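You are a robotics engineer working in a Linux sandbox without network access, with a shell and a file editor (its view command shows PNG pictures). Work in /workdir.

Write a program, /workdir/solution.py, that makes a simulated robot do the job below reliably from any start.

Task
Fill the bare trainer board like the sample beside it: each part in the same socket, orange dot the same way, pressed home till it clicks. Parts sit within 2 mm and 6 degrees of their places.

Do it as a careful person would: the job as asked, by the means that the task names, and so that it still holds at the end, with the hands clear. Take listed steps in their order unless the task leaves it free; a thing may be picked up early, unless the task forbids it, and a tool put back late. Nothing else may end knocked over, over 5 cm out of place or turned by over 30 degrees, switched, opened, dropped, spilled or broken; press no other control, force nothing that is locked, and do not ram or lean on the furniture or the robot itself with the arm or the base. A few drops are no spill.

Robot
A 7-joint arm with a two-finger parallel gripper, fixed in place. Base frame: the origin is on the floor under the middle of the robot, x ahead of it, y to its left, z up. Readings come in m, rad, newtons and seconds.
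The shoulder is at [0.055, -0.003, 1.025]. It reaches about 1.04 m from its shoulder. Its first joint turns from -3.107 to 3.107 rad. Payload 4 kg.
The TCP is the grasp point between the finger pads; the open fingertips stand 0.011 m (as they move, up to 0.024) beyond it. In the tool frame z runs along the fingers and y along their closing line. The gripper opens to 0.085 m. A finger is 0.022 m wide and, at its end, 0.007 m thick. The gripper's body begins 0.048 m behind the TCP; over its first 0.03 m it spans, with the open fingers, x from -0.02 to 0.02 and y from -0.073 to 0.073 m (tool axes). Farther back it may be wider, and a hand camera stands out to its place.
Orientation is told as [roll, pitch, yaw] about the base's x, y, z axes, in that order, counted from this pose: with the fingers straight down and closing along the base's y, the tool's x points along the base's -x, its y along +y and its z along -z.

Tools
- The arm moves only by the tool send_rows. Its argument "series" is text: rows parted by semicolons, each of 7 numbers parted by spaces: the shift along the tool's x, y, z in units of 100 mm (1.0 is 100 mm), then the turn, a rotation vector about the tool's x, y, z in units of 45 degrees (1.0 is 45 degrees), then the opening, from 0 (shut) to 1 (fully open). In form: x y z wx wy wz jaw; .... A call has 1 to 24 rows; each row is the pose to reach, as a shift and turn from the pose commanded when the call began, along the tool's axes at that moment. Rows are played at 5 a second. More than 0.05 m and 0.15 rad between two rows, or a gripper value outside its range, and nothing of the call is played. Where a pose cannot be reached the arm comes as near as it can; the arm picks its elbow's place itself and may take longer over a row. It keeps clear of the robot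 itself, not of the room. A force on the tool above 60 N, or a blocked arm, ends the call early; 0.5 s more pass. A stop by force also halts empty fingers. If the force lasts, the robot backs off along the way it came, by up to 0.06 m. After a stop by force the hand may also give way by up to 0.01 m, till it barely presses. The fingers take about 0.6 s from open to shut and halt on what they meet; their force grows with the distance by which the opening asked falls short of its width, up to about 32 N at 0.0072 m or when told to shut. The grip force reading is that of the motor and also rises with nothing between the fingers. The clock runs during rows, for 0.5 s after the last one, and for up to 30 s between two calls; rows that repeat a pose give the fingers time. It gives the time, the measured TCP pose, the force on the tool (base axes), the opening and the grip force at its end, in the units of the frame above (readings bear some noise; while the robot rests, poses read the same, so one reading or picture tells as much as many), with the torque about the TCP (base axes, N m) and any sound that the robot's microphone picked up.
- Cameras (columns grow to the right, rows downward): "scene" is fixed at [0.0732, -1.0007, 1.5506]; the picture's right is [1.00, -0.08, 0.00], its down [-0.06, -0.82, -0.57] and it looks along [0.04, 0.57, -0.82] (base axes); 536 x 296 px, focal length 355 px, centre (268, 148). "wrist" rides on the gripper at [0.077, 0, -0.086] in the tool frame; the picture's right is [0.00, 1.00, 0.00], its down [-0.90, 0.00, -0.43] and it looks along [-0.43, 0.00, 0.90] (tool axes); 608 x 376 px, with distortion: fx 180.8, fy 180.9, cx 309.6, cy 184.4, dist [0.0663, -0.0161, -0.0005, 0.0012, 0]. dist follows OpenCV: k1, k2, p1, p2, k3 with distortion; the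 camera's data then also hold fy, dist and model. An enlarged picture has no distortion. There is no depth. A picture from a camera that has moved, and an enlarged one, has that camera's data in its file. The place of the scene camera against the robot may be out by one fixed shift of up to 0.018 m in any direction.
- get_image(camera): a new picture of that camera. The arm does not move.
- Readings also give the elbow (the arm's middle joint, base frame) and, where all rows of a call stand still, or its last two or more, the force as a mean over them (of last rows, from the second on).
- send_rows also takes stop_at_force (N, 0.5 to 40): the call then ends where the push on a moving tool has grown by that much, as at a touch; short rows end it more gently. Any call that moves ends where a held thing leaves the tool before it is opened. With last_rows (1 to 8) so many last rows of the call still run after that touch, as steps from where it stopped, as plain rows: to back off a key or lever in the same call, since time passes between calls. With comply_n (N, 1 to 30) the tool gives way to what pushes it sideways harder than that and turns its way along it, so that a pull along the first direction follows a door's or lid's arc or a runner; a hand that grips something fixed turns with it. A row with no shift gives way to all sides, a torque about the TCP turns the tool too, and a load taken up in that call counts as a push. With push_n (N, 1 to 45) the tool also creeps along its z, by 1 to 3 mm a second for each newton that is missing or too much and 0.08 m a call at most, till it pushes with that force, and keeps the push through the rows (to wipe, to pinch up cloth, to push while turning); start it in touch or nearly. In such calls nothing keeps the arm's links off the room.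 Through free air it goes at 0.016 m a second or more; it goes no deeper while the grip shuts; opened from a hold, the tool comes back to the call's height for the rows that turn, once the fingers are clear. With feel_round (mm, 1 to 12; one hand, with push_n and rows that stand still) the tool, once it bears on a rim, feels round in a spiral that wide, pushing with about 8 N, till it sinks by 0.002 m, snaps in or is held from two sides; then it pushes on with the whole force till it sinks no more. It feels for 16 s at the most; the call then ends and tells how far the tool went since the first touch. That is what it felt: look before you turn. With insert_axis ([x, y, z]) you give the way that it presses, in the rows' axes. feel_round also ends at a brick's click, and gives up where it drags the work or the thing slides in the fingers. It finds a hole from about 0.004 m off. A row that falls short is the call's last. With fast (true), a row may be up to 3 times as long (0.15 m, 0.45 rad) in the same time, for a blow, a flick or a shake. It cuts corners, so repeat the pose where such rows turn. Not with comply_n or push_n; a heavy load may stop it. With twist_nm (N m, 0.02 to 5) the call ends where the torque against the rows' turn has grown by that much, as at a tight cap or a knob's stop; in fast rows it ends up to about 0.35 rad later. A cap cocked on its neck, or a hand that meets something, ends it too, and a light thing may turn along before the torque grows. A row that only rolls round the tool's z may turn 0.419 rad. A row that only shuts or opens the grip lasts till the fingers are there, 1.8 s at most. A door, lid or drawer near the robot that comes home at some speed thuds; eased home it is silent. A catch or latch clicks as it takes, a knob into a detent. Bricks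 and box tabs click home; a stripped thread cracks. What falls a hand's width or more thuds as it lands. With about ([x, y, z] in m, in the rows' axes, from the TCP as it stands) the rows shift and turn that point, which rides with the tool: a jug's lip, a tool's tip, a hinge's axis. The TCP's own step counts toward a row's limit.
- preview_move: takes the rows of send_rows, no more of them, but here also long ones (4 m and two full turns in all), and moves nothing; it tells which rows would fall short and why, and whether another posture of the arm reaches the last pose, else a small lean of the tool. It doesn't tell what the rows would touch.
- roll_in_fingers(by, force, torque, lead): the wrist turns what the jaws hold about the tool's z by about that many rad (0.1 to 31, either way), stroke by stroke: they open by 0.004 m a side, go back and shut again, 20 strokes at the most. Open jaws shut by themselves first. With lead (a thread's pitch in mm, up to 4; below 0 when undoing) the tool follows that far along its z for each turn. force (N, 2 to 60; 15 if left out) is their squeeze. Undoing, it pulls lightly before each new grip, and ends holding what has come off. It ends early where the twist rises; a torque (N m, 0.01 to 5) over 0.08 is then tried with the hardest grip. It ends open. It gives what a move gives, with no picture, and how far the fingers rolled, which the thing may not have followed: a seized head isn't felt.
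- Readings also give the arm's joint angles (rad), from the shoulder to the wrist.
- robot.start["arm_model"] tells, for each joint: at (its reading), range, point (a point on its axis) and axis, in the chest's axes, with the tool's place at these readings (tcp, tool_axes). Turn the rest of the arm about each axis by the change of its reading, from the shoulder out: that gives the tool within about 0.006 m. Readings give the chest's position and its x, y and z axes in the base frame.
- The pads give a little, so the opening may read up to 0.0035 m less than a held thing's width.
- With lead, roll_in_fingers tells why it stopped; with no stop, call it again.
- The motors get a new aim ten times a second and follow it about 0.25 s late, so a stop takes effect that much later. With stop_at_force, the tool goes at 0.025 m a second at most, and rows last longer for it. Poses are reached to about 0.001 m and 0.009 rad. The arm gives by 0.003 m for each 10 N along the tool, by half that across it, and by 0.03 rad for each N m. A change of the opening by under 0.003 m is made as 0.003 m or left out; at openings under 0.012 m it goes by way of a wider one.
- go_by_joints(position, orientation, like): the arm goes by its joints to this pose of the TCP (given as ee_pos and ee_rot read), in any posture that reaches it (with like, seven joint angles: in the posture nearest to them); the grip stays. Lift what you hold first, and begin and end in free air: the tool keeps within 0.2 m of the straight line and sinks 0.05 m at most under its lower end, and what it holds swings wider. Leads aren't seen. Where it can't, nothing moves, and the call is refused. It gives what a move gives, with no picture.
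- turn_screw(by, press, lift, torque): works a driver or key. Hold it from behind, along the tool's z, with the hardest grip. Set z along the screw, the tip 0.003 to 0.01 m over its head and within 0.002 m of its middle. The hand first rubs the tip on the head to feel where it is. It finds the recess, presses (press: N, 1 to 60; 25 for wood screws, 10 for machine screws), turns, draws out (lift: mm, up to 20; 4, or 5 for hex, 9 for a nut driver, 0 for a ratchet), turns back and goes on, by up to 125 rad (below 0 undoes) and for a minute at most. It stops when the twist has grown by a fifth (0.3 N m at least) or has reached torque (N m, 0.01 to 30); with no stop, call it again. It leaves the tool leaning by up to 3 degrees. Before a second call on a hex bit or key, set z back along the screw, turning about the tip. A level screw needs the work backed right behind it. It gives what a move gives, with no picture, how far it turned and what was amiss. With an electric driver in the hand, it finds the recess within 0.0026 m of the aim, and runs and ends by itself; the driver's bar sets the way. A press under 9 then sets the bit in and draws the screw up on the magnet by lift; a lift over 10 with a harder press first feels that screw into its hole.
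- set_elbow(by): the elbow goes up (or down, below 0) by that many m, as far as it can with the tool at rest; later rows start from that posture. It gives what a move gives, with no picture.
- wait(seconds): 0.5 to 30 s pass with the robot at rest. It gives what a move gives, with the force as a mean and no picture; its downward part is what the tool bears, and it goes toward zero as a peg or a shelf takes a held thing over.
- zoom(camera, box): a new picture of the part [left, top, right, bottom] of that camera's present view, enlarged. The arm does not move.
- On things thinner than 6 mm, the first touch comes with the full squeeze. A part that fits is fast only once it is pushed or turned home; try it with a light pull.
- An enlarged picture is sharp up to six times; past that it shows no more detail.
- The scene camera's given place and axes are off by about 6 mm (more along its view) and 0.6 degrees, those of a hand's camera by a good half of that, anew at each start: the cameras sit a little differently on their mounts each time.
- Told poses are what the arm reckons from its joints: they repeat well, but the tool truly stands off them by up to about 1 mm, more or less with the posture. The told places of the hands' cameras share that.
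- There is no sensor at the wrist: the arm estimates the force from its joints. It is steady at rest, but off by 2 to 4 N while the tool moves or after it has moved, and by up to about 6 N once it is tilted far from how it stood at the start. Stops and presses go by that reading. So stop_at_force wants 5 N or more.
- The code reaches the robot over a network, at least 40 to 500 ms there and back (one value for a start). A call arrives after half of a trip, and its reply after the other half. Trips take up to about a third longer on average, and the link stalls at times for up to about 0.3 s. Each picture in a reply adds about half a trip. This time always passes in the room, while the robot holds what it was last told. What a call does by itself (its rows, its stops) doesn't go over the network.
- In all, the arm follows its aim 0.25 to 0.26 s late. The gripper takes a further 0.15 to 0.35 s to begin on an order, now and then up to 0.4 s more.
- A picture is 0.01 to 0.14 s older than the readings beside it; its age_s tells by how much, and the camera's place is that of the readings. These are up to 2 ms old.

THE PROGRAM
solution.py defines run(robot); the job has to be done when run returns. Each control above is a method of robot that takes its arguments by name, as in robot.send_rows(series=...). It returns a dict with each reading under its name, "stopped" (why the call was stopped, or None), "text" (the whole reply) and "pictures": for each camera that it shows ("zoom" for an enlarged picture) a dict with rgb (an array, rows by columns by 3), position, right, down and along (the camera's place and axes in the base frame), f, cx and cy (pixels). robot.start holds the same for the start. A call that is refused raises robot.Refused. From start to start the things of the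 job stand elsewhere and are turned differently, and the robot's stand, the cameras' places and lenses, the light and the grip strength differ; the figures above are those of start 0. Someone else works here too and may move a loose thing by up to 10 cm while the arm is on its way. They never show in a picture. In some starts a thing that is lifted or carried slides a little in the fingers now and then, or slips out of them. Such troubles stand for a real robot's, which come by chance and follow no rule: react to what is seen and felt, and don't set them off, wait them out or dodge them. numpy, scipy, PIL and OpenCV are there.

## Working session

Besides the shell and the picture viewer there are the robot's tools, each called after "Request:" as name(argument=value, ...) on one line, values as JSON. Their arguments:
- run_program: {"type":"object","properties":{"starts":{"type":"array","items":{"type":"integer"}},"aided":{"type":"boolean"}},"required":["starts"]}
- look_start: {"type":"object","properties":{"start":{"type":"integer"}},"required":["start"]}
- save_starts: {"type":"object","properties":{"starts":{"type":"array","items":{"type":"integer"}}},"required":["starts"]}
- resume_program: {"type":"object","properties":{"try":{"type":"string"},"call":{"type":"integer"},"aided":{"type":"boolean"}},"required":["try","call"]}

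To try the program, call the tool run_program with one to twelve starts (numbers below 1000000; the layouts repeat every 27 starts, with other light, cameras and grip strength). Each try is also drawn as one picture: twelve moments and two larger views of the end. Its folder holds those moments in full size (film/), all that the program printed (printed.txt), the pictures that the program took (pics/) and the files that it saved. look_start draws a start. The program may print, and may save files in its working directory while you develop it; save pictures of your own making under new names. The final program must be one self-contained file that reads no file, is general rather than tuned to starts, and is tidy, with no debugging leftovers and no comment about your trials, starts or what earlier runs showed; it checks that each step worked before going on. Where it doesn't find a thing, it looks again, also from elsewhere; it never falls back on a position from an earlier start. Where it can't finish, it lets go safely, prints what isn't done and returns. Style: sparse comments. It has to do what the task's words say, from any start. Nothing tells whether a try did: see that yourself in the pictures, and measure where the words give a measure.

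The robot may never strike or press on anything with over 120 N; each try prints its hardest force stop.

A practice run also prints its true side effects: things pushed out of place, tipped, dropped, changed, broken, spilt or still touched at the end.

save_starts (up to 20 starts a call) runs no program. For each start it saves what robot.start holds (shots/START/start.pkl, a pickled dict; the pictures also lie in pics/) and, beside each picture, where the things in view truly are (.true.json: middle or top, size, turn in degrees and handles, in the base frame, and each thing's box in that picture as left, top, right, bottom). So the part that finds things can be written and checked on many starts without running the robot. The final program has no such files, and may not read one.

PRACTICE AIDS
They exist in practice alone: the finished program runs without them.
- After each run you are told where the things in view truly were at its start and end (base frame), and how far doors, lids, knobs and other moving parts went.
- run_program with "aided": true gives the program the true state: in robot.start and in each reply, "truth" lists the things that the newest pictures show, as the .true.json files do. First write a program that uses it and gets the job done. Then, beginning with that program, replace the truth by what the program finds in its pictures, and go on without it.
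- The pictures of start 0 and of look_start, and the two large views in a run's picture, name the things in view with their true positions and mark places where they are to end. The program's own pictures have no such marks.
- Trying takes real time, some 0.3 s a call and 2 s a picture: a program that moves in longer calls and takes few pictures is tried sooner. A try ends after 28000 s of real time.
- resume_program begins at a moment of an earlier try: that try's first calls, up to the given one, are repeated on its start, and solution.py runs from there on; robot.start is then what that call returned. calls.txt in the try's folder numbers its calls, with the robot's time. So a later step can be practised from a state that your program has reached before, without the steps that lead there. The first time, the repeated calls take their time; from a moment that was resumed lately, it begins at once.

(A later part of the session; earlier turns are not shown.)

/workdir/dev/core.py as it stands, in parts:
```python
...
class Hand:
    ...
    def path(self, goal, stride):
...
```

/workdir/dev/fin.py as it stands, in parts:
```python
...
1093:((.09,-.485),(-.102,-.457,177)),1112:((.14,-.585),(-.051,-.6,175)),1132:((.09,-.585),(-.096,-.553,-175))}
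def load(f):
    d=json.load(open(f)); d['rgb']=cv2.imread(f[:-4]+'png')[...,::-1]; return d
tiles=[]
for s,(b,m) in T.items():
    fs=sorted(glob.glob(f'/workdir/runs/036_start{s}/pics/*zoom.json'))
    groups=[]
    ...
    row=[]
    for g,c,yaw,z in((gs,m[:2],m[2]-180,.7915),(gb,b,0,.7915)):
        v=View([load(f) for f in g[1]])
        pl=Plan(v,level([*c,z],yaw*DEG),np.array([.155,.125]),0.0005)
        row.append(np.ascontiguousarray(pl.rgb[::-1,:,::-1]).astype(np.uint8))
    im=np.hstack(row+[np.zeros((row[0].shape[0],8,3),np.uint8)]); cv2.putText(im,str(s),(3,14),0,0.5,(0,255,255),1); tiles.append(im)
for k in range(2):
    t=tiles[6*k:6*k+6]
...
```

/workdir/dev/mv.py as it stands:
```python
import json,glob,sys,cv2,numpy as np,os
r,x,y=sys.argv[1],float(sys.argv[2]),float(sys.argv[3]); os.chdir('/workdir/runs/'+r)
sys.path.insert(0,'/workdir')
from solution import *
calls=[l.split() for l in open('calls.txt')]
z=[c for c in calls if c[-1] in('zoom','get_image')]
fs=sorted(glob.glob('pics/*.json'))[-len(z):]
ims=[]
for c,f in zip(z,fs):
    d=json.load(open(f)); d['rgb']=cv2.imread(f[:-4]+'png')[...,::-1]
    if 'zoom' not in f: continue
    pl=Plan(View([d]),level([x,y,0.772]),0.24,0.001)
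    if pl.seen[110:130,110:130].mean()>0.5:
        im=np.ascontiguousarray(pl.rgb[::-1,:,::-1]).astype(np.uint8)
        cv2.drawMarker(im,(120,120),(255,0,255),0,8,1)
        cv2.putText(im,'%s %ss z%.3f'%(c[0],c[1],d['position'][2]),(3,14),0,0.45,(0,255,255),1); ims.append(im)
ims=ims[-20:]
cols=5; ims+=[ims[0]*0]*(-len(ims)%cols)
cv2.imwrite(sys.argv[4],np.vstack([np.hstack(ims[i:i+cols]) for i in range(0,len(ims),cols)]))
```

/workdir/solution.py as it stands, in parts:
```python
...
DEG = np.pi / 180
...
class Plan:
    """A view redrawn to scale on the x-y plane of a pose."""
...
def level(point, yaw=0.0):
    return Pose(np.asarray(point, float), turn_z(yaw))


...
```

Request:
run_program(starts=[2037,2040,2042,2043,2044,2045,2046,2048])

```text
start 2037: the program ran to its end; ended at 428 s after 330 calls; force stops 0; side effects: none; picture: runs/038_start2037/film.png
truly, at the start (base frame, m): white ceramic chip middle [0.388, -0.569, 0.766], turned 151.0 degrees; purple boot chip middle [0.304, -0.694, 0.766], turned 36.0 degrees; black carrier chip middle [0.3, -0.616, 0.766], turned 148.0 degrees; battery module middle [0.333, -0.462, 0.767], turned 38.0 degrees; lamp bar middle [0.361, -0.661, 0.767], turned 62.0 degrees; clock oscillator middle [0.227, -0.74, 0.767], turned -59.0 degrees; switch block middle [0.424, -0.515, 0.767], turned -94.0 degrees; tape relay middle [0.296, -0.484, 0.767], turned 178.0 degrees; digit display middle [0.216, -0.626, 0.767], turned 110.0 degrees; digit display middle [0.427, -0.48, 0.767], turned 71.0 degrees; finished sample board middle [-0.045, -0.527, 0.776], turned 178.0 degrees; bare trainer board middle [0.14, -0.535, 0.771], turned 180.0 degrees; flux brush middle [0.14, -0.669, 0.766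], turned 180.0 degrees; dead logic chip middle [0.03, -0.695, 0.768], turned 175.0 degrees; dead logic chip middle [0.01, -0.697, 0.768], turned -179.0 degrees; scrap tray middle [0.01, -0.695, 0.77], turned 180.0 degrees
truly, at the end (base frame, m): white ceramic chip middle [0.192, -0.559, 0.784], turned 180.0 degrees; purple boot chip middle [0.157, -0.565, 0.784], turned 180.0 degrees; black carrier chip middle [0.122, -0.567, 0.784], turned -180.0 degrees; battery module middle [0.088, -0.575, 0.785], turned -180.0 degrees; lamp bar middle [0.088, -0.537, 0.785], turned 180.0 degrees; clock oscillator middle [0.196, -0.499, 0.785], turned -180.0 degrees; switch block middle [0.169, -0.499, 0.785], turned 180.0 degrees; tape relay middle [0.142, -0.499, 0.785], turned 180.0 degrees; digit display middle [0.086, -0.499, 0.785], turned 180.0 degrees; digit display middle [0.114, -0.499, 0.785], turned -180.0 degrees; bare trainer board middle [0.14, -0.535, 0.771], turned 180.0 degrees; flux brush middle [0.14, -0.669, 0.766], turned 180.0 degrees; finished sample board middle [-0.045, -0.527, 0.776], turned 178.0 degrees; scrap tray middle [0.01, -0.695, 0.77], turned 180.0 degrees; glass dish middle [-0.09, -0.71, 0.772], turned 180.0 degrees; red power plug middle [0.355, -0.78, 0.764], turned 180.0 degrees
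truly, parts that move: supply output key slides from 0 (shut) to 2 (open) mm: -0 at the start, -0 to -0 on the way, -0 at the end
Done: all parts are in place and have clicked home.

start 2040: the program ran to its end; ended at 394 s after 321 calls; force stops 0; side effects: none; picture: runs/038_start2040/film.png
truly, at the start (base frame, m): white ceramic chip middle [0.175, -0.533, 0.766], turned 112.0 degrees; purple boot chip middle [0.222, -0.456, 0.766], turned -115.0 degrees; black carrier chip middle [0.377, -0.611, 0.766], turned -69.0 degrees; battery module middle [0.33, -0.542, 0.767], turned -138.0 degrees; lamp bar middle [0.167, -0.613, 0.767], turned -151.0 degrees; clock oscillator middle [0.016, -0.444, 0.767], turned 112.0 degrees; switch block middle [0.19, -0.742, 0.767], turned -78.0 degrees; tape relay middle [0.253, -0.538, 0.767], turned 53.0 degrees; digit display middle [0.176, -0.471, 0.767], turned -145.0 degrees; digit display middle [0.188, -0.684, 0.767], turned 178.0 degrees; bare trainer board middle [0.04, -0.535, 0.771], turned 180.0 degrees; finished sample board middle [-0.141, -0.532, 0.776], turned 172.0 degrees; flux brush middle [0.04, -0.669, 0.766], turned 180.0 degrees; dead logic chip middle [-0.07, -0.695, 0.768], turned 175.0 degrees; dead logic chip middle [-0.09, -0.697, 0.768], turned -179.0 degrees; scrap tray middle [-0.09, -0.695, 0.77], turned 180.0 degrees
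truly, at the end (base frame, m): white ceramic chip middle [0.092, -0.559, 0.784], turned -180.0 degrees; purple boot chip middle [0.057, -0.565, 0.784], turned 180.0 degrees; black carrier chip middle [0.022, -0.567, 0.784], turned -180.0 degrees; battery module middle [-0.012, -0.575, 0.785], turned -180.0 degrees; lamp bar middle [-0.012, -0.537, 0.785], turned -180.0 degrees; clock oscillator middle [0.096, -0.499, 0.785], turned -180.0 degrees; switch block middle [0.069, -0.499, 0.785], turned 180.0 degrees; tape relay middle [0.042, -0.499, 0.785], turned -180.0 degrees; digit display middle [0.014, -0.499, 0.785], turned 180.0 degrees; digit display middle [-0.014, -0.499, 0.785], turned 180.0 degrees; bare trainer board middle [0.04, -0.535, 0.771], turned -180.0 degrees; flux brush middle [0.04, -0.669, 0.766], turned 180.0 degrees; finished sample board middle [-0.141, -0.532, 0.776], turned 172.0 degrees; dead logic chip middle [-0.07, -0.695, 0.768], turned 175.0 degrees; dead logic chip middle [-0.09, -0.697, 0.768], turned -179.0 degrees; scrap tray middle [-0.09, -0.695, 0.77], turned 180.0 degrees
truly, parts that move: voltage dial turns from 0 (shut) to 270 (open) degrees: 0 at the start, 0 to 0 on the way, 0 at the end
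Done: all parts are in place and have clicked home.

start 2042: the program ran to its end; ended at 710 s after 452 calls; force stops 0; side effects: none; picture: runs/038_start2042/film.png
truly, at the start (base frame, m): white ceramic chip middle [0.32, -0.591, 0.766], turned 177.0 degrees; purple boot chip middle [0.372, -0.494, 0.766], turned -14.0 degrees; black carrier chip middle [0.398, -0.651, 0.766], turned 97.0 degrees; battery module middle [0.311, -0.501, 0.767], turned 102.0 degrees; lamp bar middle [0.188, -0.705, 0.767], turned 121.0 degrees; clock oscillator middle [0.267, -0.681, 0.767], turned -39.0 degrees; switch block middle [0.478, -0.566, 0.767], turned -43.0 degrees; tape relay middle [0.241, -0.435, 0.767], turned 40.0 degrees; digit display middle [0.264, -0.485, 0.767], turned 63.0 degrees; digit display middle [0.184, -0.437, 0.767], turned -118.0 degrees; bare trainer board middle [0.14, -0.535, 0.771], turned 180.0 degrees; flux brush middle [0.14, -0.669, 0.766], turned 180.0 degrees; finished sample board middle [-0.047, -0.545, 0.776], turned 172.0 degrees
truly, at the end (base frame, m): white ceramic chip middle [0.192, -0.559, 0.784], turned -180.0 degrees; purple boot chip middle [0.157, -0.565, 0.784], turned -180.0 degrees; black carrier chip middle [0.122, -0.567, 0.784], turned -180.0 degrees; battery module middle [0.088, -0.575, 0.785], turned -180.0 degrees; lamp bar middle [0.088, -0.537, 0.785], turned -180.0 degrees; clock oscillator middle [0.196, -0.499, 0.785], turned -180.0 degrees; switch block middle [0.169, -0.499, 0.785], turned -180.0 degrees; tape relay middle [0.142, -0.499, 0.785], turned -180.0 degrees; digit display middle [0.086, -0.499, 0.785], turned -180.0 degrees; digit display middle [0.114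, -0.499, 0.785], turned -180.0 degrees; bare trainer board middle [0.14, -0.535, 0.771], turned -180.0 degrees; flux brush middle [0.14, -0.669, 0.766], turned 180.0 degrees; finished sample board middle [-0.047, -0.545, 0.776], turned 172.0 degrees; dead logic chip middle [0.03, -0.695, 0.768], turned 175.0 degrees; dead logic chip middle [0.01, -0.697, 0.768], turned -179.0 degrees; scrap tray middle [0.01, -0.695, 0.77], turned 180.0 degrees
Trying again: the arm was stopped: the part slipped out
Trying again: the fingers did not close on the relay
Trying again: the arm was stopped: the part slipped out
Done: all parts are in place and have clicked home.

start 2043: the program ran to its end; ended at 476 s after 335 calls; force stops 0; side effects: none; picture: runs/038_start2043/film.png
truly, at the start (base frame, m): white ceramic chip middle [0.667, -0.257, 0.766], turned -140.0 degrees; purple boot chip middle [0.467, -0.318, 0.766], turned 35.0 degrees; black carrier chip middle [0.508, -0.226, 0.766], turned 60.0 degrees; battery module middle [0.654, -0.463, 0.767], turned -102.0 degrees; lamp bar middle [0.632, -0.357, 0.767], turned -30.0 degrees; clock oscillator middle [0.561, -0.189, 0.767], turned -135.0 degrees; switch block middle [0.335, -0.359, 0.767], turned 100.0 degrees; tape relay middle [0.52, -0.312, 0.767], turned 178.0 degrees; digit display middle [0.56, -0.1, 0.767], turned 85.0 degrees; digit display middle [0.506, -0.368, 0.767], turned 146.0 degrees; bare trainer board middle [0.407, -0.421, 0.771], turned -135.0 degrees; finished sample board middle [0.28, -0.547, 0.776], turned -139.0 degrees; flux brush middle [0.501, -0.515, 0.766], turned -135.0 degrees; dead logic chip middle [0.442, -0.612, 0.768], turned -140.0 degrees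; dead logic chip middle [0.429, -0.627, 0.768], turned -134.0 degrees; scrap tray middle [0.428, -0.626, 0.77], turned -135.0 degrees
truly, at the end (base frame, m): white ceramic chip middle [0.461, -0.401, 0.784], turned -135.0 degrees; purple boot chip middle [0.44, -0.43, 0.784], turned -135.0 degrees; black carrier chip middle [0.417, -0.456, 0.784], turned -135.0 degrees; battery module middle [0.399, -0.486, 0.785], turned -135.0 degrees; lamp bar middle [0.372, -0.459, 0.785], turned -135.0 degrees; clock oscillator middle [0.421, -0.356, 0.785], turned -135.0 degrees; switch block middle [0.402, -0.375, 0.785], turned -135.0 degrees; tape relay middle [0.383, -0.394, 0.785], turned -135.0 degrees; digit display middle [0.363, -0.414, 0.785], turned -135.0 degrees; digit display middle [0.343, -0.434, 0.785], turned -135.0 degrees; bare trainer board middle [0.407, -0.421, 0.771], turned -135.0 degrees; flux brush middle [0.501, -0.515, 0.766], turned -135.0 degrees; finished sample board middle [0.28, -0.547, 0.776], turned -139.0 degrees; scrap tray middle [0.428, -0.626, 0.77], turned -135.0 degrees; glass dish middle [0.368, -0.707, 0.772], turned -135.0 degrees; adapter board middle [0.46, -0.714, 0.765], turned -127.0 degrees
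Done: all parts are in place and have clicked home.

start 2044: the program ran to its end; ended at 498 s after 336 calls; force stops 0; side effects: none; picture: runs/038_start2044/film.png
truly, at the start (base frame, m): white ceramic chip middle [0.241, -0.576, 0.766], turned -99.0 degrees; purple boot chip middle [0.315, -0.408, 0.766], turned 84.0 degrees; black carrier chip middle [0.184, -0.691, 0.766], turned -7.0 degrees; battery module middle [0.12, -0.504, 0.767], turned 38.0 degrees; lamp bar middle [0.145, -0.638, 0.767], turned 110.0 degrees; clock oscillator middle [0.157, -0.573, 0.767], turned 28.0 degrees; switch block middle [0.051, -0.58, 0.767], turned 27.0 degrees; tape relay middle [0.206, -0.481, 0.767], turned 118.0 degrees; digit display middle [0.328, -0.492, 0.767], turned -170.0 degrees; digit display middle [0.264, -0.491, 0.767], turned -159.0 degrees; bare trainer board middle [-0.01, -0.485, 0.771], turned 180.0 degrees; debug probe middle [0.296, -0.628, 0.764], turned 180.0 degrees; cream debug wire middle [0.381, -0.686, 0.782]; green debug wire middle [0.378, -0.69, 0.785]; flux brush middle [-0.01, -0.619, 0.766], turned 180.0 degrees; blue debug wire middle [0.379, -0.689, 0.78]
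truly, at the end (base frame, m): white ceramic chip middle [0.042, -0.509, 0.784], turned 180.0 degrees; purple boot chip middle [0.007, -0.515, 0.784], turned -180.0 degrees; black carrier chip middle [-0.028, -0.517, 0.784], turned 180.0 degrees; battery module middle [-0.062, -0.525, 0.785], turned -180.0 degrees; lamp bar middle [-0.062, -0.487, 0.785], turned 180.0 degrees; clock oscillator middle [0.046, -0.449, 0.785], turned -180.0 degrees; switch block middle [0.019, -0.449, 0.785], turned 180.0 degrees; tape relay middle [-0.008, -0.449, 0.785], turned -180.0 degrees; digit display middle [-0.064, -0.449, 0.785], turned -180.0 degrees; digit display middle [-0.036, -0.449, 0.785], turned 180.0 degrees; bare trainer board middle [-0.01, -0.485, 0.771], turned 180.0 degrees; flux brush middle [-0.01, -0.619, 0.766], turned 180.0 degrees; finished sample board middle [-0.191, -0.457, 0.776], turned 180.0 degrees; scrap tray middle [-0.14, -0.645, 0.77], turned 180.0 degrees; red power plug middle [0.205, -0.73, 0.764], turned 180.0 degrees; debug probe middle [0.296, -0.628, 0.764], turned 180.0 degrees
Done: all parts are in place and have clicked home.

start 2045: the program ran to its end; ended at 529 s after 327 calls; force stops 0; side effects: none; picture: runs/038_start2045/film.png
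truly, at the start (base frame, m): white ceramic chip middle [0.34, -0.489, 0.766], turned 110.0 degrees; purple boot chip middle [0.309, -0.582, 0.766], turned 132.0 degrees; black carrier chip middle [0.413, -0.463, 0.766], turned 138.0 degrees; battery module middle [0.496, -0.445, 0.767], turned -56.0 degrees; lamp bar middle [0.447, -0.587, 0.767], turned -150.0 degrees; clock oscillator middle [0.155, -0.441, 0.767], turned 101.0 degrees; switch block middle [0.384, -0.597, 0.767], turned -166.0 degrees; tape relay middle [0.34, -0.712, 0.767], turned 135.0 degrees; digit display middle [0.247, -0.441, 0.767], turned 79.0 degrees; digit display middle [0.299, -0.446, 0.767], turned 76.0 degrees; finished sample board middle [0.013, -0.527, 0.776], turned 174.0 degrees; bare trainer board middle [0.19, -0.535, 0.771], turned 180.0 degrees; flux brush middle [0.19, -0.669, 0.766], turned -180.0 degrees; dead logic chip middle [0.08, -0.695, 0.768], turned 175.0 degrees; dead logic chip middle [0.06, -0.697, 0.768], turned -179.0 degrees; scrap tray middle [0.06, -0.695, 0.77], turned 180.0 degrees
truly, at the end (base frame, m): white ceramic chip middle [0.242, -0.559, 0.784], turned -180.0 degrees; purple boot chip middle [0.207, -0.565, 0.784], turned 180.0 degrees; black carrier chip middle [0.172, -0.567, 0.784], turned -180.0 degrees; battery module middle [0.138, -0.575, 0.785], turned -180.0 degrees; lamp bar middle [0.138, -0.537, 0.785], turned -180.0 degrees; clock oscillator middle [0.246, -0.499, 0.785], turned -180.0 degrees; switch block middle [0.219, -0.499, 0.785], turned -180.0 degrees; tape relay middle [0.192, -0.499, 0.785], turned 180.0 degrees; digit display middle [0.136, -0.499, 0.785], turned -180.0 degrees; digit display middle [0.164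, -0.499, 0.785], turned 180.0 degrees; bare trainer board middle [0.19, -0.535, 0.771], turned -180.0 degrees; flux brush middle [0.19, -0.669, 0.766], turned -180.0 degrees; finished sample board middle [0.013, -0.527, 0.776], turned 174.0 degrees; glass dish middle [-0.04, -0.71, 0.772], turned 180.0 degrees; red power plug middle [0.405, -0.78, 0.764], turned -180.0 degrees; debug probe middle [0.496, -0.678, 0.764], turned 180.0 degrees
truly, parts that move: voltage dial turns from 0 (shut) to 270 (open) degrees: 0 at the start, 0 to 0 on the way, 0 at the end
Done: all parts are in place and have clicked home.

start 2046: the program ran to its end; ended at 719 s after 391 calls; force stops 0; side effects: none; picture: runs/038_start2046/film.png
truly, at the start (base frame, m): white ceramic chip middle [0.197, -0.611, 0.766], turned 163.0 degrees; purple boot chip middle [0.239, -0.538, 0.766], turned -38.0 degrees; black carrier chip middle [0.309, -0.521, 0.766], turned 109.0 degrees; battery module middle [0.151, -0.555, 0.767], turned 171.0 degrees; lamp bar middle [0.277, -0.661, 0.767], turned -169.0 degrees; clock oscillator middle [0.257, -0.584, 0.767], turned 174.0 degrees; switch block middle [0.262, -0.473, 0.767], turned -11.0 degrees; tape relay middle [0.23, -0.67, 0.767], turned -83.0 degrees; digit display middle [0.383, -0.495, 0.767], turned 150.0 degrees; digit display middle [0.188, -0.54, 0.767], turned -57.0 degrees; bare trainer board middle [0.04, -0.535, 0.771], turned 180.0 degrees; flux brush middle [0.04, -0.669, 0.766], turned 180.0 degrees; finished sample board middle [-0.147, -0.535, 0.776], turned -176.0 degrees; debug probe middle [0.346, -0.678, 0.764], turned 180.0 degrees; dead logic chip middle [-0.07, -0.695, 0.768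], turned 175.0 degrees; dead logic chip middle [-0.09, -0.697, 0.768], turned -179.0 degrees
truly, at the end (base frame, m): white ceramic chip middle [0.092, -0.559, 0.784], turned -180.0 degrees; purple boot chip middle [0.057, -0.565, 0.784], turned -180.0 degrees; black carrier chip middle [0.022, -0.567, 0.784], turned 180.0 degrees; battery module middle [-0.012, -0.575, 0.785], turned 180.0 degrees; lamp bar middle [-0.012, -0.537, 0.785], turned -180.0 degrees; clock oscillator middle [0.096, -0.499, 0.785], turned 180.0 degrees; switch block middle [0.069, -0.499, 0.785], turned -180.0 degrees; tape relay middle [0.042, -0.499, 0.785], turned -180.0 degrees; digit display middle [-0.014, -0.499, 0.785], turned 180.0 degrees; digit display middle [0.014, -0.499, 0.785], turned 180.0 degrees; bare trainer board middle [0.04, -0.535, 0.771], turned 180.0 degrees; flux brush middle [0.04, -0.669, 0.766], turned 180.0 degrees; finished sample board middle [-0.147, -0.535, 0.776], turned -176.0 degrees; dead logic chip middle [-0.07, -0.695, 0.768], turned 175.0 degrees; dead logic chip middle [-0.09, -0.697, 0.768], turned -179.0 degrees; scrap tray middle [-0.09, -0.695, 0.77], turned 180.0 degrees
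Trying again: the arm was stopped: the part slipped out
Trying again: the white chip has moved
Done: all parts are in place and have clicked home.

start 2048: the program ran to its end; ended at 410 s after 324 calls; force stops 0; side effects: none; picture: runs/038_start2048/film.png
truly, at the start (base frame, m): white ceramic chip middle [0.318, -0.424, 0.766], turned -118.0 degrees; purple boot chip middle [0.298, -0.548, 0.766], turned 104.0 degrees; black carrier chip middle [0.222, -0.564, 0.766], turned 97.0 degrees; battery module middle [0.206, -0.399, 0.767], turned 96.0 degrees; lamp bar middle [0.24, -0.648, 0.767], turned 36.0 degrees; clock oscillator middle [0.147, -0.359, 0.767], turned 92.0 degrees; switch block middle [0.207, -0.445, 0.767], turned 161.0 degrees; tape relay middle [0.257, -0.463, 0.767], turned 96.0 degrees; digit display middle [0.2, -0.604, 0.767], turned -172.0 degrees; digit display middle [0.34, -0.375, 0.767], turned -100.0 degrees
truly, at the end (base frame, m): white ceramic chip middle [0.142, -0.509, 0.784], turned -180.0 degrees; purple boot chip middle [0.107, -0.515, 0.784], turned 180.0 degrees; black carrier chip middle [0.072, -0.517, 0.784], turned 180.0 degrees; battery module middle [0.038, -0.525, 0.785], turned -180.0 degrees; lamp bar middle [0.038, -0.487, 0.785], turned -180.0 degrees; clock oscillator middle [0.146, -0.449, 0.785], turned 180.0 degrees; switch block middle [0.119, -0.449, 0.785], turned 180.0 degrees; tape relay middle [0.092, -0.449, 0.785], turned 180.0 degrees; digit display middle [0.036, -0.449, 0.785], turned 180.0 degrees; digit display middle [0.064, -0.449, 0.785], turned 180.0 degrees; bare trainer board middle [0.09, -0.485, 0.771], turned -180.0 degrees; flux brush middle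 [0.09, -0.619, 0.766], turned 180.0 degrees; finished sample board middle [-0.084, -0.473, 0.776], turned 179.0 degrees; scrap tray middle [-0.04, -0.645, 0.77], turned 180.0 degrees; glass dish middle [-0.14, -0.66, 0.772], turned 180.0 degrees; adapter board middle [-0.08, -0.73, 0.765], turned -172.0 degrees
Done: all parts are in place and have clicked home.
```

```bash
cd /workdir/dev; python3 - <<'EOF'
import json,glob,numpy as np,os
for r in ('038_start2042','038_start2046'):
    os.chdir('/workdir/runs/'+r)
    calls=[l.split() for l in open('calls.txt')]
    z=[c for c in calls if c[-1] in('zoom','get_image')]
    fs=sorted(glob.glob('pics/*.json'))[-len(z):]
    last=None; out=[]
    for c,f in zip(z,fs):
        p=np.array(json.load(open(f))['position'])
        if last is None or np.linalg.norm(p-last)>1e-3: out.append('%s:%.2f'%(c[1],p[2]))
        last=p
    print(r,' '.join(out))
EOF
python3 -W ignore mv.py 037_start2035 0.068 -0.634 /tmp/b.png
```

```text
038_start2042 4.5:1.11 9.0:0.95 16.2:0.96 22.8:0.96 33.5:0.89 41.1:1.11 44.2:0.97 49.6:1.04 58.4:1.04 66.9:1.04 75.5:1.04 87.3:1.14 91.0:1.13 95.1:1.14 97.9:1.15 100.6:1.14 104.9:0.93 112.7:0.90 118.1:0.87 124.5:0.91 128.7:0.90 140.6:0.92 142.9:0.93 147.8:0.90 153.5:0.87 158.2:0.91 162.4:0.90 174.3:0.92 177.3:0.93 184.9:0.90 191.0:0.87 200.0:0.91 204.5:0.90 216.6:0.92 219.8:0.93 226.2:0.89 232.2:0.87 238.9:0.91 243.2:0.90 255.3:0.92 257.5:0.93 261.2:0.90 267.3:0.87 272.0:0.91 276.4:0.90 288.8:0.92 291.2:0.93 297.9:0.90 303.5:0.87 310.4:0.91 314.7:0.90 319.2:0.90 331.0:0.93 333.1:0.93 339.1:0.90 344.8:0.87 349.9:0.91 353.5:0.90 365.6:0.92 368.3:0.93 376.8:0.90 382.5:0.87 396.4:1.01 401.2:1.01 409.2:1.01 411.8:1.01 422.1:0.94 424.5:0.94 432.0:0.94 434.4:0.94 442.0:1.06 461.7:1.01 464.3:1.01 472.3:1.01 475.1:1.01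 485.8:0.94 488.2:0.94 495.7:0.94 497.9:0.94 504.7:1.06 546.4:1.01 551.0:1.01 559.0:1.01 561.6:1.01 567.3:0.93 572.5:0.90 578.1:0.88 583.0:0.92 586.8:0.91 598.8:0.93 602.0:0.93 605.4:0.90 611.1:0.88 619.6:1.01 622.3:1.01 630.2:1.01 632.9:1.01 640.2:0.93 646.0:0.90 651.7:0.87 657.4:0.91 660.7:0.90 673.0:0.92 675.8:0.93 679.0:0.89 685.1:0.87 689.4:0.91 692.5:0.90 704.4:0.92 706.1:0.96
038_start2046 4.5:1.11 9.3:0.95 18.1:0.95 26.5:0.95 38.6:0.89 47.5:1.11 51.0:0.97 59.1:1.04 67.9:1.04 79.9:1.04 93.0:1.04 103.4:1.14 109.0:1.13 114.5:1.13 120.4:0.93 128.5:0.90 135.3:0.87 146.2:1.01 149.9:1.01 159.4:1.01 165.1:1.01 176.2:0.94 179.2:0.94 187.6:0.94 190.4:0.94 198.9:1.06 236.6:1.01 240.4:1.01 249.6:1.01 253.3:1.01 261.1:0.93 269.1:0.90 275.9:0.87 282.6:0.91 287.7:0.90 301.7:0.92 304.7:0.93 309.9:0.90 315.3:0.93 323.8:0.90 330.7:0.87 340.4:0.91 345.4:0.90 359.5:0.92 363.0:0.93 370.2:0.90 377.1:0.87 383.7:0.91 388.7:0.90 402.8:0.92 405.6:0.93 410.0:0.90 417.0:0.87 422.5:0.91 427.9:0.90 442.1:0.92 445.7:0.93 449.9:0.90 457.1:0.87 464.1:0.91 469.5:0.90 483.6:0.92 487.3:0.93 491.9:0.90 498.8:0.87 504.2:0.92 509.2:0.90 523.2:0.92 525.9:0.93 533.4:0.90 541.2:0.87 549.8:0.91 554.9:0.90 569.9:0.92 572.6:0.93 575.9:1.03 588.0:0.89 595.9:0.87 602.4:0.91 608.1:0.90 622.9:0.92 627.4:0.93 633.1:0.90 640.1:0.87 647.6:0.91 651.5:0.90 665.7:0.92 669.0:0.93 678.4:0.90 685.4:0.87 693.4:0.91 697.1:0.90 711.0:0.92 713.3:0.96
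```

View /tmp/b.png

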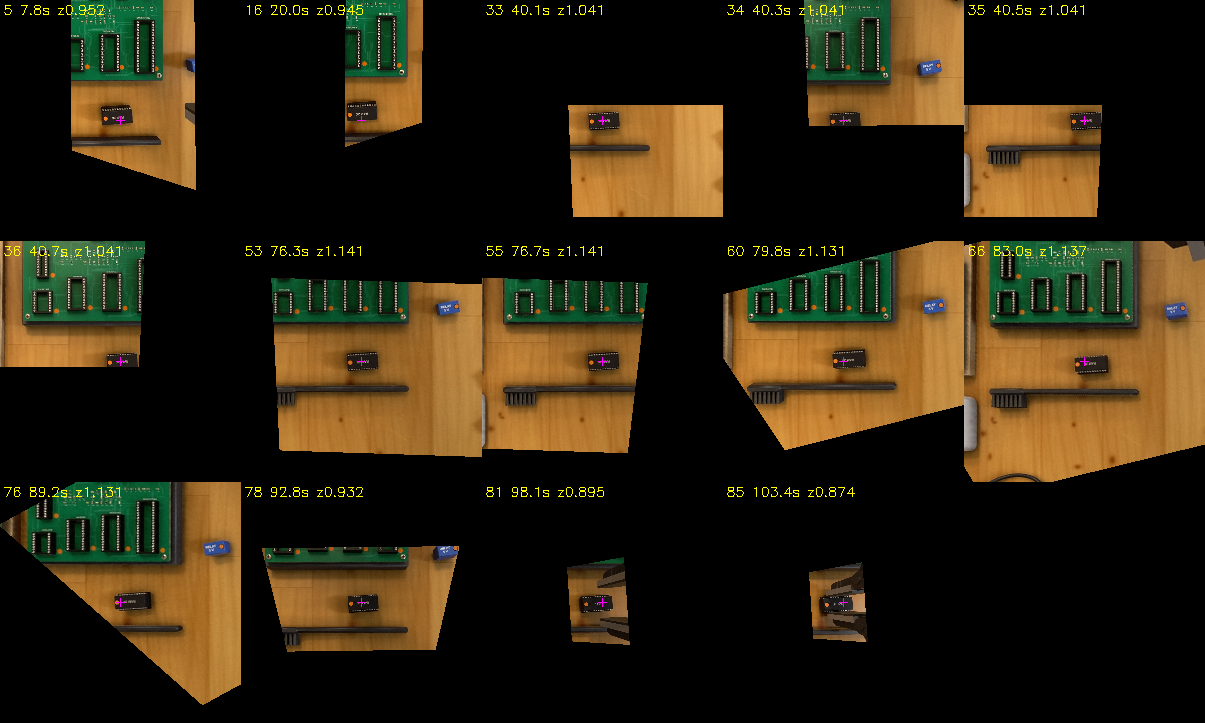

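```bash
cd /workdir; python3 - <<'EOF'
import json,glob,os
for d in sorted(glob.glob('shots/*')):
    s=os.path.basename(d)
    if s.isdigit() and int(s)%27==10:
        for f in glob.glob(d+'/**/*.true.json',recursive=True):
            t=json.load(open(f))
            t=t if isinstance(t,list) else t.get('things',t)
            for o in t:
                if 'brush' in str(o): print(s,os.path.basename(f),o)
EOF
cd dev; cat > t17.py <<'EOF'
import json,glob,sys,cv2,numpy as np,os
r,out=sys.argv[1],sys.argv[2]; ts=[float(t) for t in sys.argv[3:]]; os.chdir('/workdir/runs/'+r)
calls=[l.split() for l in open('calls.txt')]
z=[c for c in calls if c[-1] in('zoom','get_image')]
fs=sorted(glob.glob('pics/*.json'))[-len(z):]
ims=[]
for t in ts:
    c,f=min(zip(z,fs),key=lambda a:abs(float(a[0][1])-t))
    im=cv2.resize(cv2.imread(f[:-4]+'png'),(304,188),interpolation=cv2.INTER_AREA); cv2.putText(im,'%s %ss'%tuple(c[:2]),(3,14),0,0.5,(0,255,255),1); ims.append(im)
cols=4; ims+=[ims[0]*0]*(-len(ims)%cols)
cv2.imwrite(out,np.vstack([np.hstack(ims[i:i+cols]) for i in range(0,len(ims),cols)]))
EOF
python3 t17.py 038_start2042 /tmp/a.png 376.8 382.5 422.1 432 485.8 495.7 567.3 572.5 598.8 605.4 611.1 640.2 646 673 704.4 706.1
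python3 t17.py 038_start2046 /tmp/b.png 128.5 135.3 176.2 187.6 261.1 269.1 301.7 304.7 309.9 572.6 588 713.3
```

```text
226 000_wrist.true.json {'name': 'flux brush', 'centre': [0.04, -0.669, 0.766], 'size': [0.15, 0.014, 0.019], 'yaw': 180.0, 'tilt': 90, 'foot_top_z': [0.758, 0.775], 'box': [159, 35, 201, 134]}
226 000_scene.true.json {'name': 'flux brush', 'centre': [0.04, -0.669, 0.766], 'size': [0.15, 0.014, 0.019], 'yaw': 180.0, 'tilt': 90, 'foot_top_z': [0.758, 0.775], 'box': [161, 157, 182, 198]}
```

View /tmp/a.png

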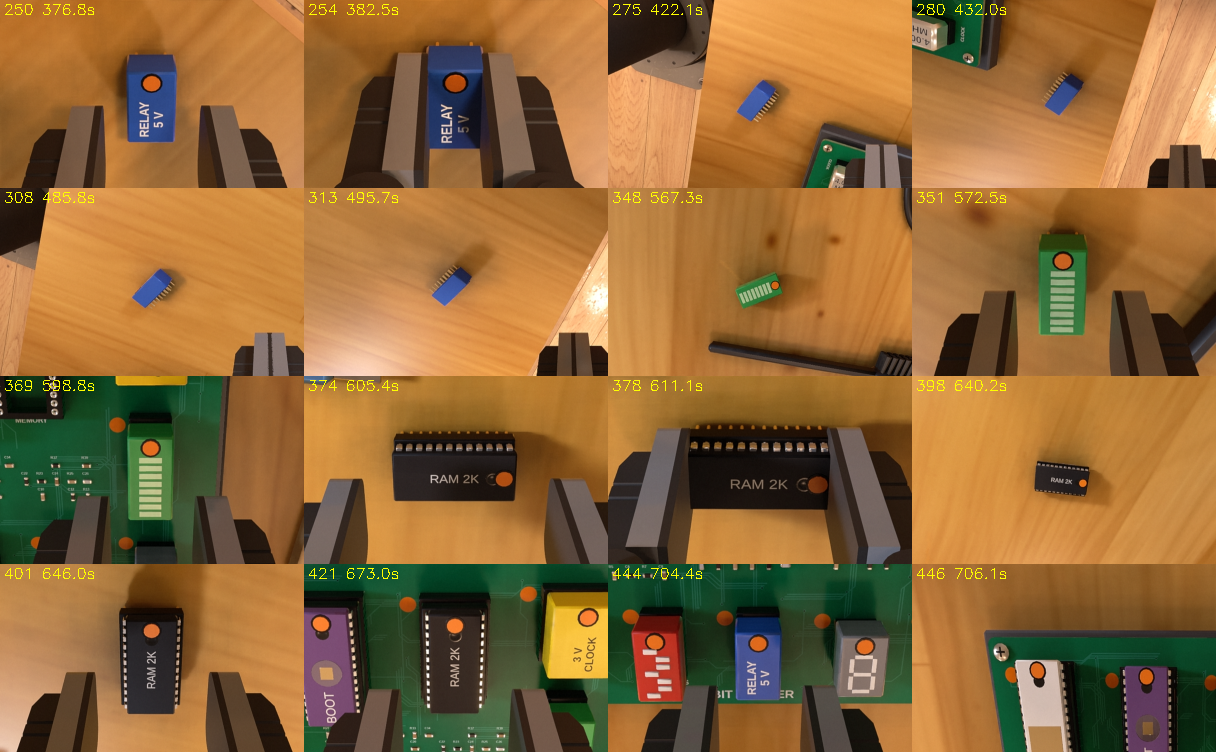

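View /tmp/b.png

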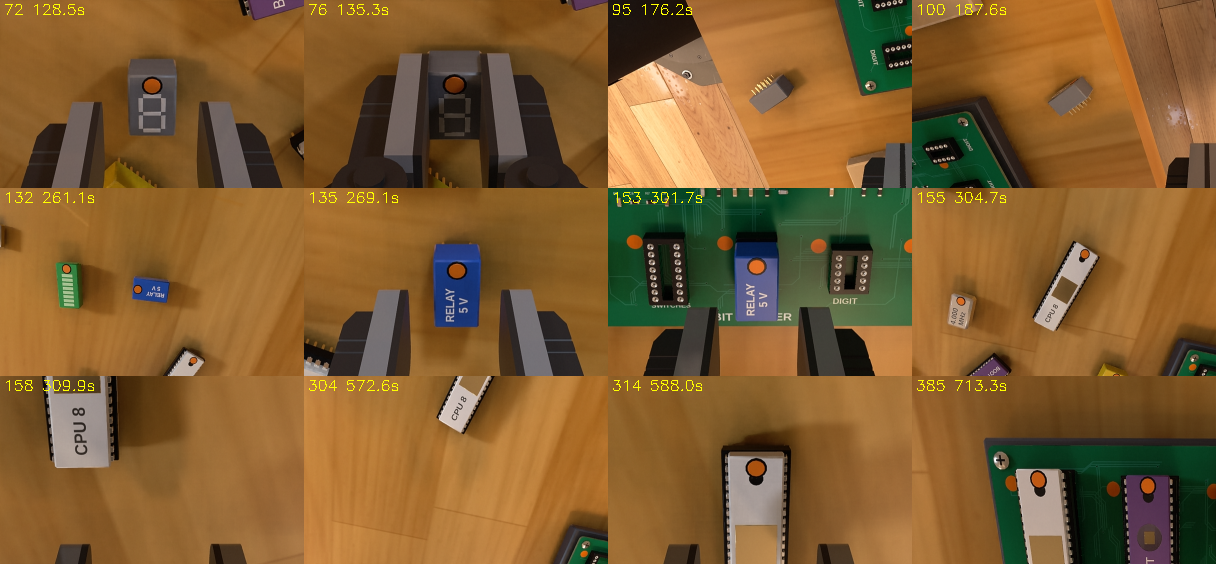

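```bash
cd /workdir/dev; python3 - <<'EOF'
import re
s=open('fin.py').read()
new='''T={2025:((.04,-.585,180),(-.153,-.566,175)),2028:((.04,-.486,180),(-.137,-.499,177)),2029:((-.01,-.535,180),(-.199,-.518,177)),
2031:((.04,-.535,180),(-.132,-.519,180)),2032:((.04,-.585,180),(-.137,-.59,-171)),2033:((-.01,-.535,180),(-.191,-.533,172)),
2034:((.09,-.535,180),(-.1,-.519,180)),2035:((.04,-.535,180),(-.132,-.568,179)),2036:((-.01,-.585,180),(-.203,-.576,180)),
2037:((.14,-.535,180),(-.045,-.527,178)),2040:((.04,-.535,180),(-.141,-.532,172)),2042:((.14,-.535,180),(-.047,-.545,172)),
2043:((.407,-.421,-135),(.28,-.547,-139)),2044:((-.01,-.485,180),(-.191,-.457,180)),2045:((.19,-.535,180),(.013,-.527,174)),
2046:((.04,-.535,180),(-.147,-.535,-176)),2048:((.09,-.485,180),(-.084,-.473,179))}
'''
s=s[:s.index('T={')]+new+s[s.index('def load'):]
s=s.replace('036_start','03[78]_start').replace('(gb,b,0,.7915)','(gb,b[:2],b[2]-180,.7915)')
s=s.replace("pl=Plan(v,level([*c,z],yaw*DEG),np.array([.155,.125]),0.0005)","pl=Plan(v,level([*c,z],yaw*DEG)@level([0,-0.016*(g is gs),0]),np.array([.15,.125]),0.00065)")
s=s[:s.index('for k in range(2)')]+'''tiles+=[tiles[0]*0]
cv2.imwrite('/tmp/fin0.png',np.vstack([np.hstack(tiles[i:i+3]) for i in range(0,18,3)]))
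'''
open('fin2.py','w').write(s)
EOF
python3 -W ignore fin2.py; cd ..; cmp solution.py runs/038_start2048/solution.py && echo "solution.py is the file that was tried"
```

```text
solution.py is the file that was tried
```

View /tmp/fin0.png

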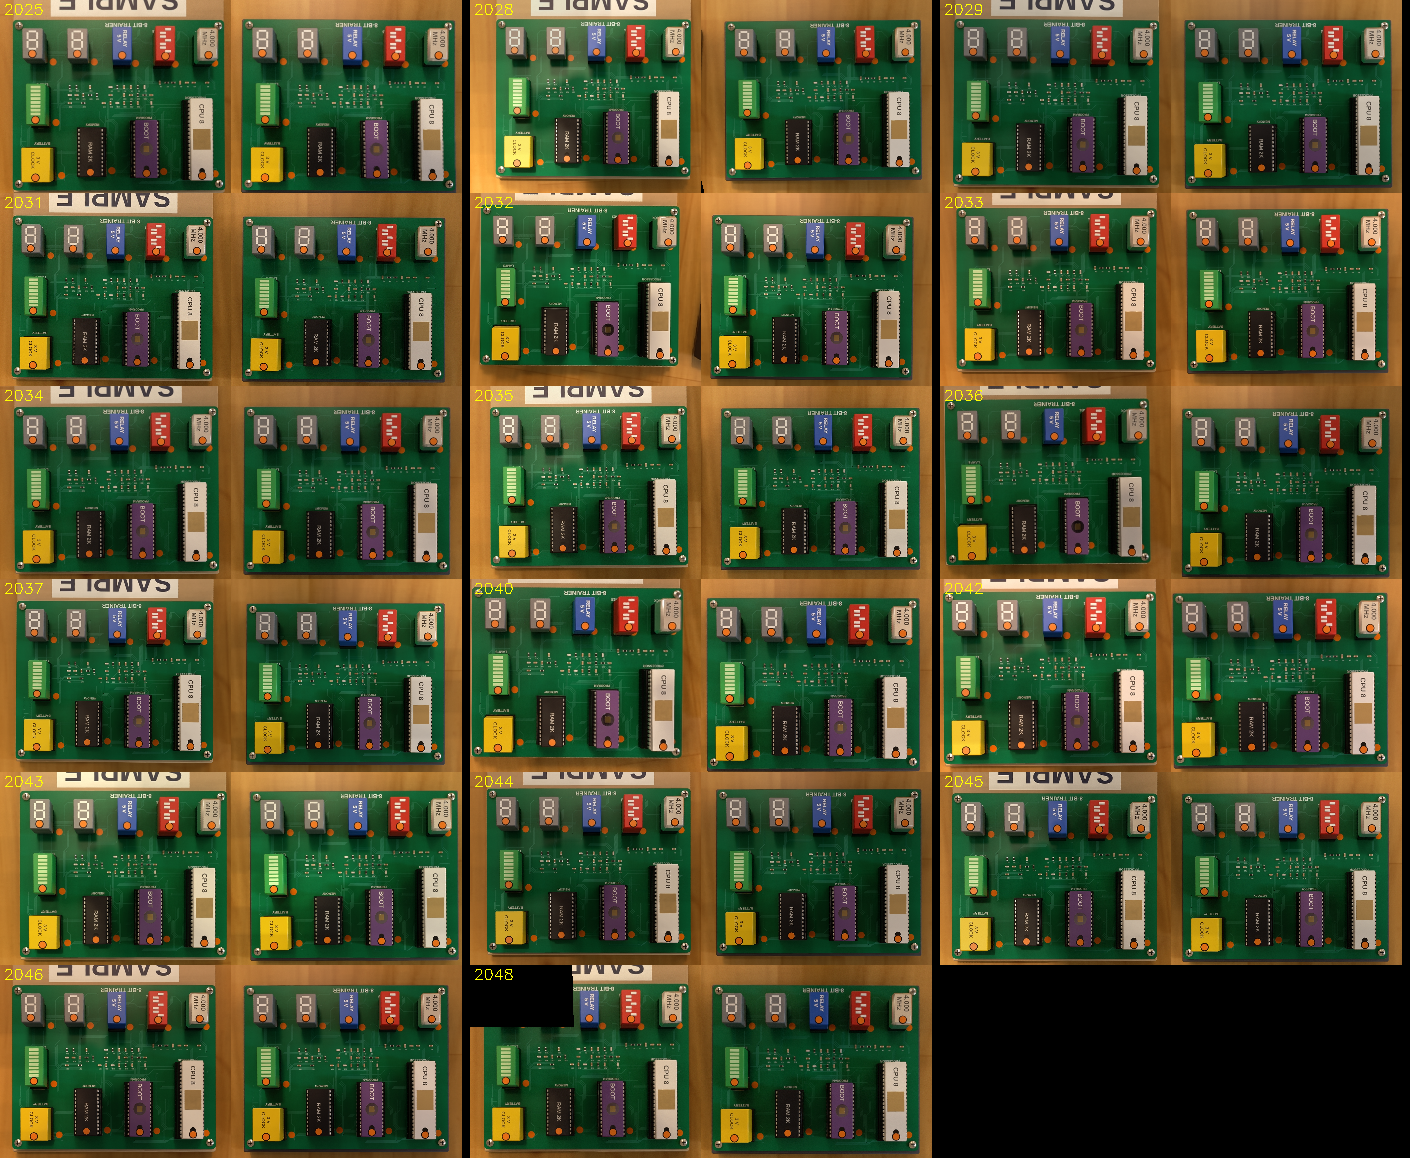

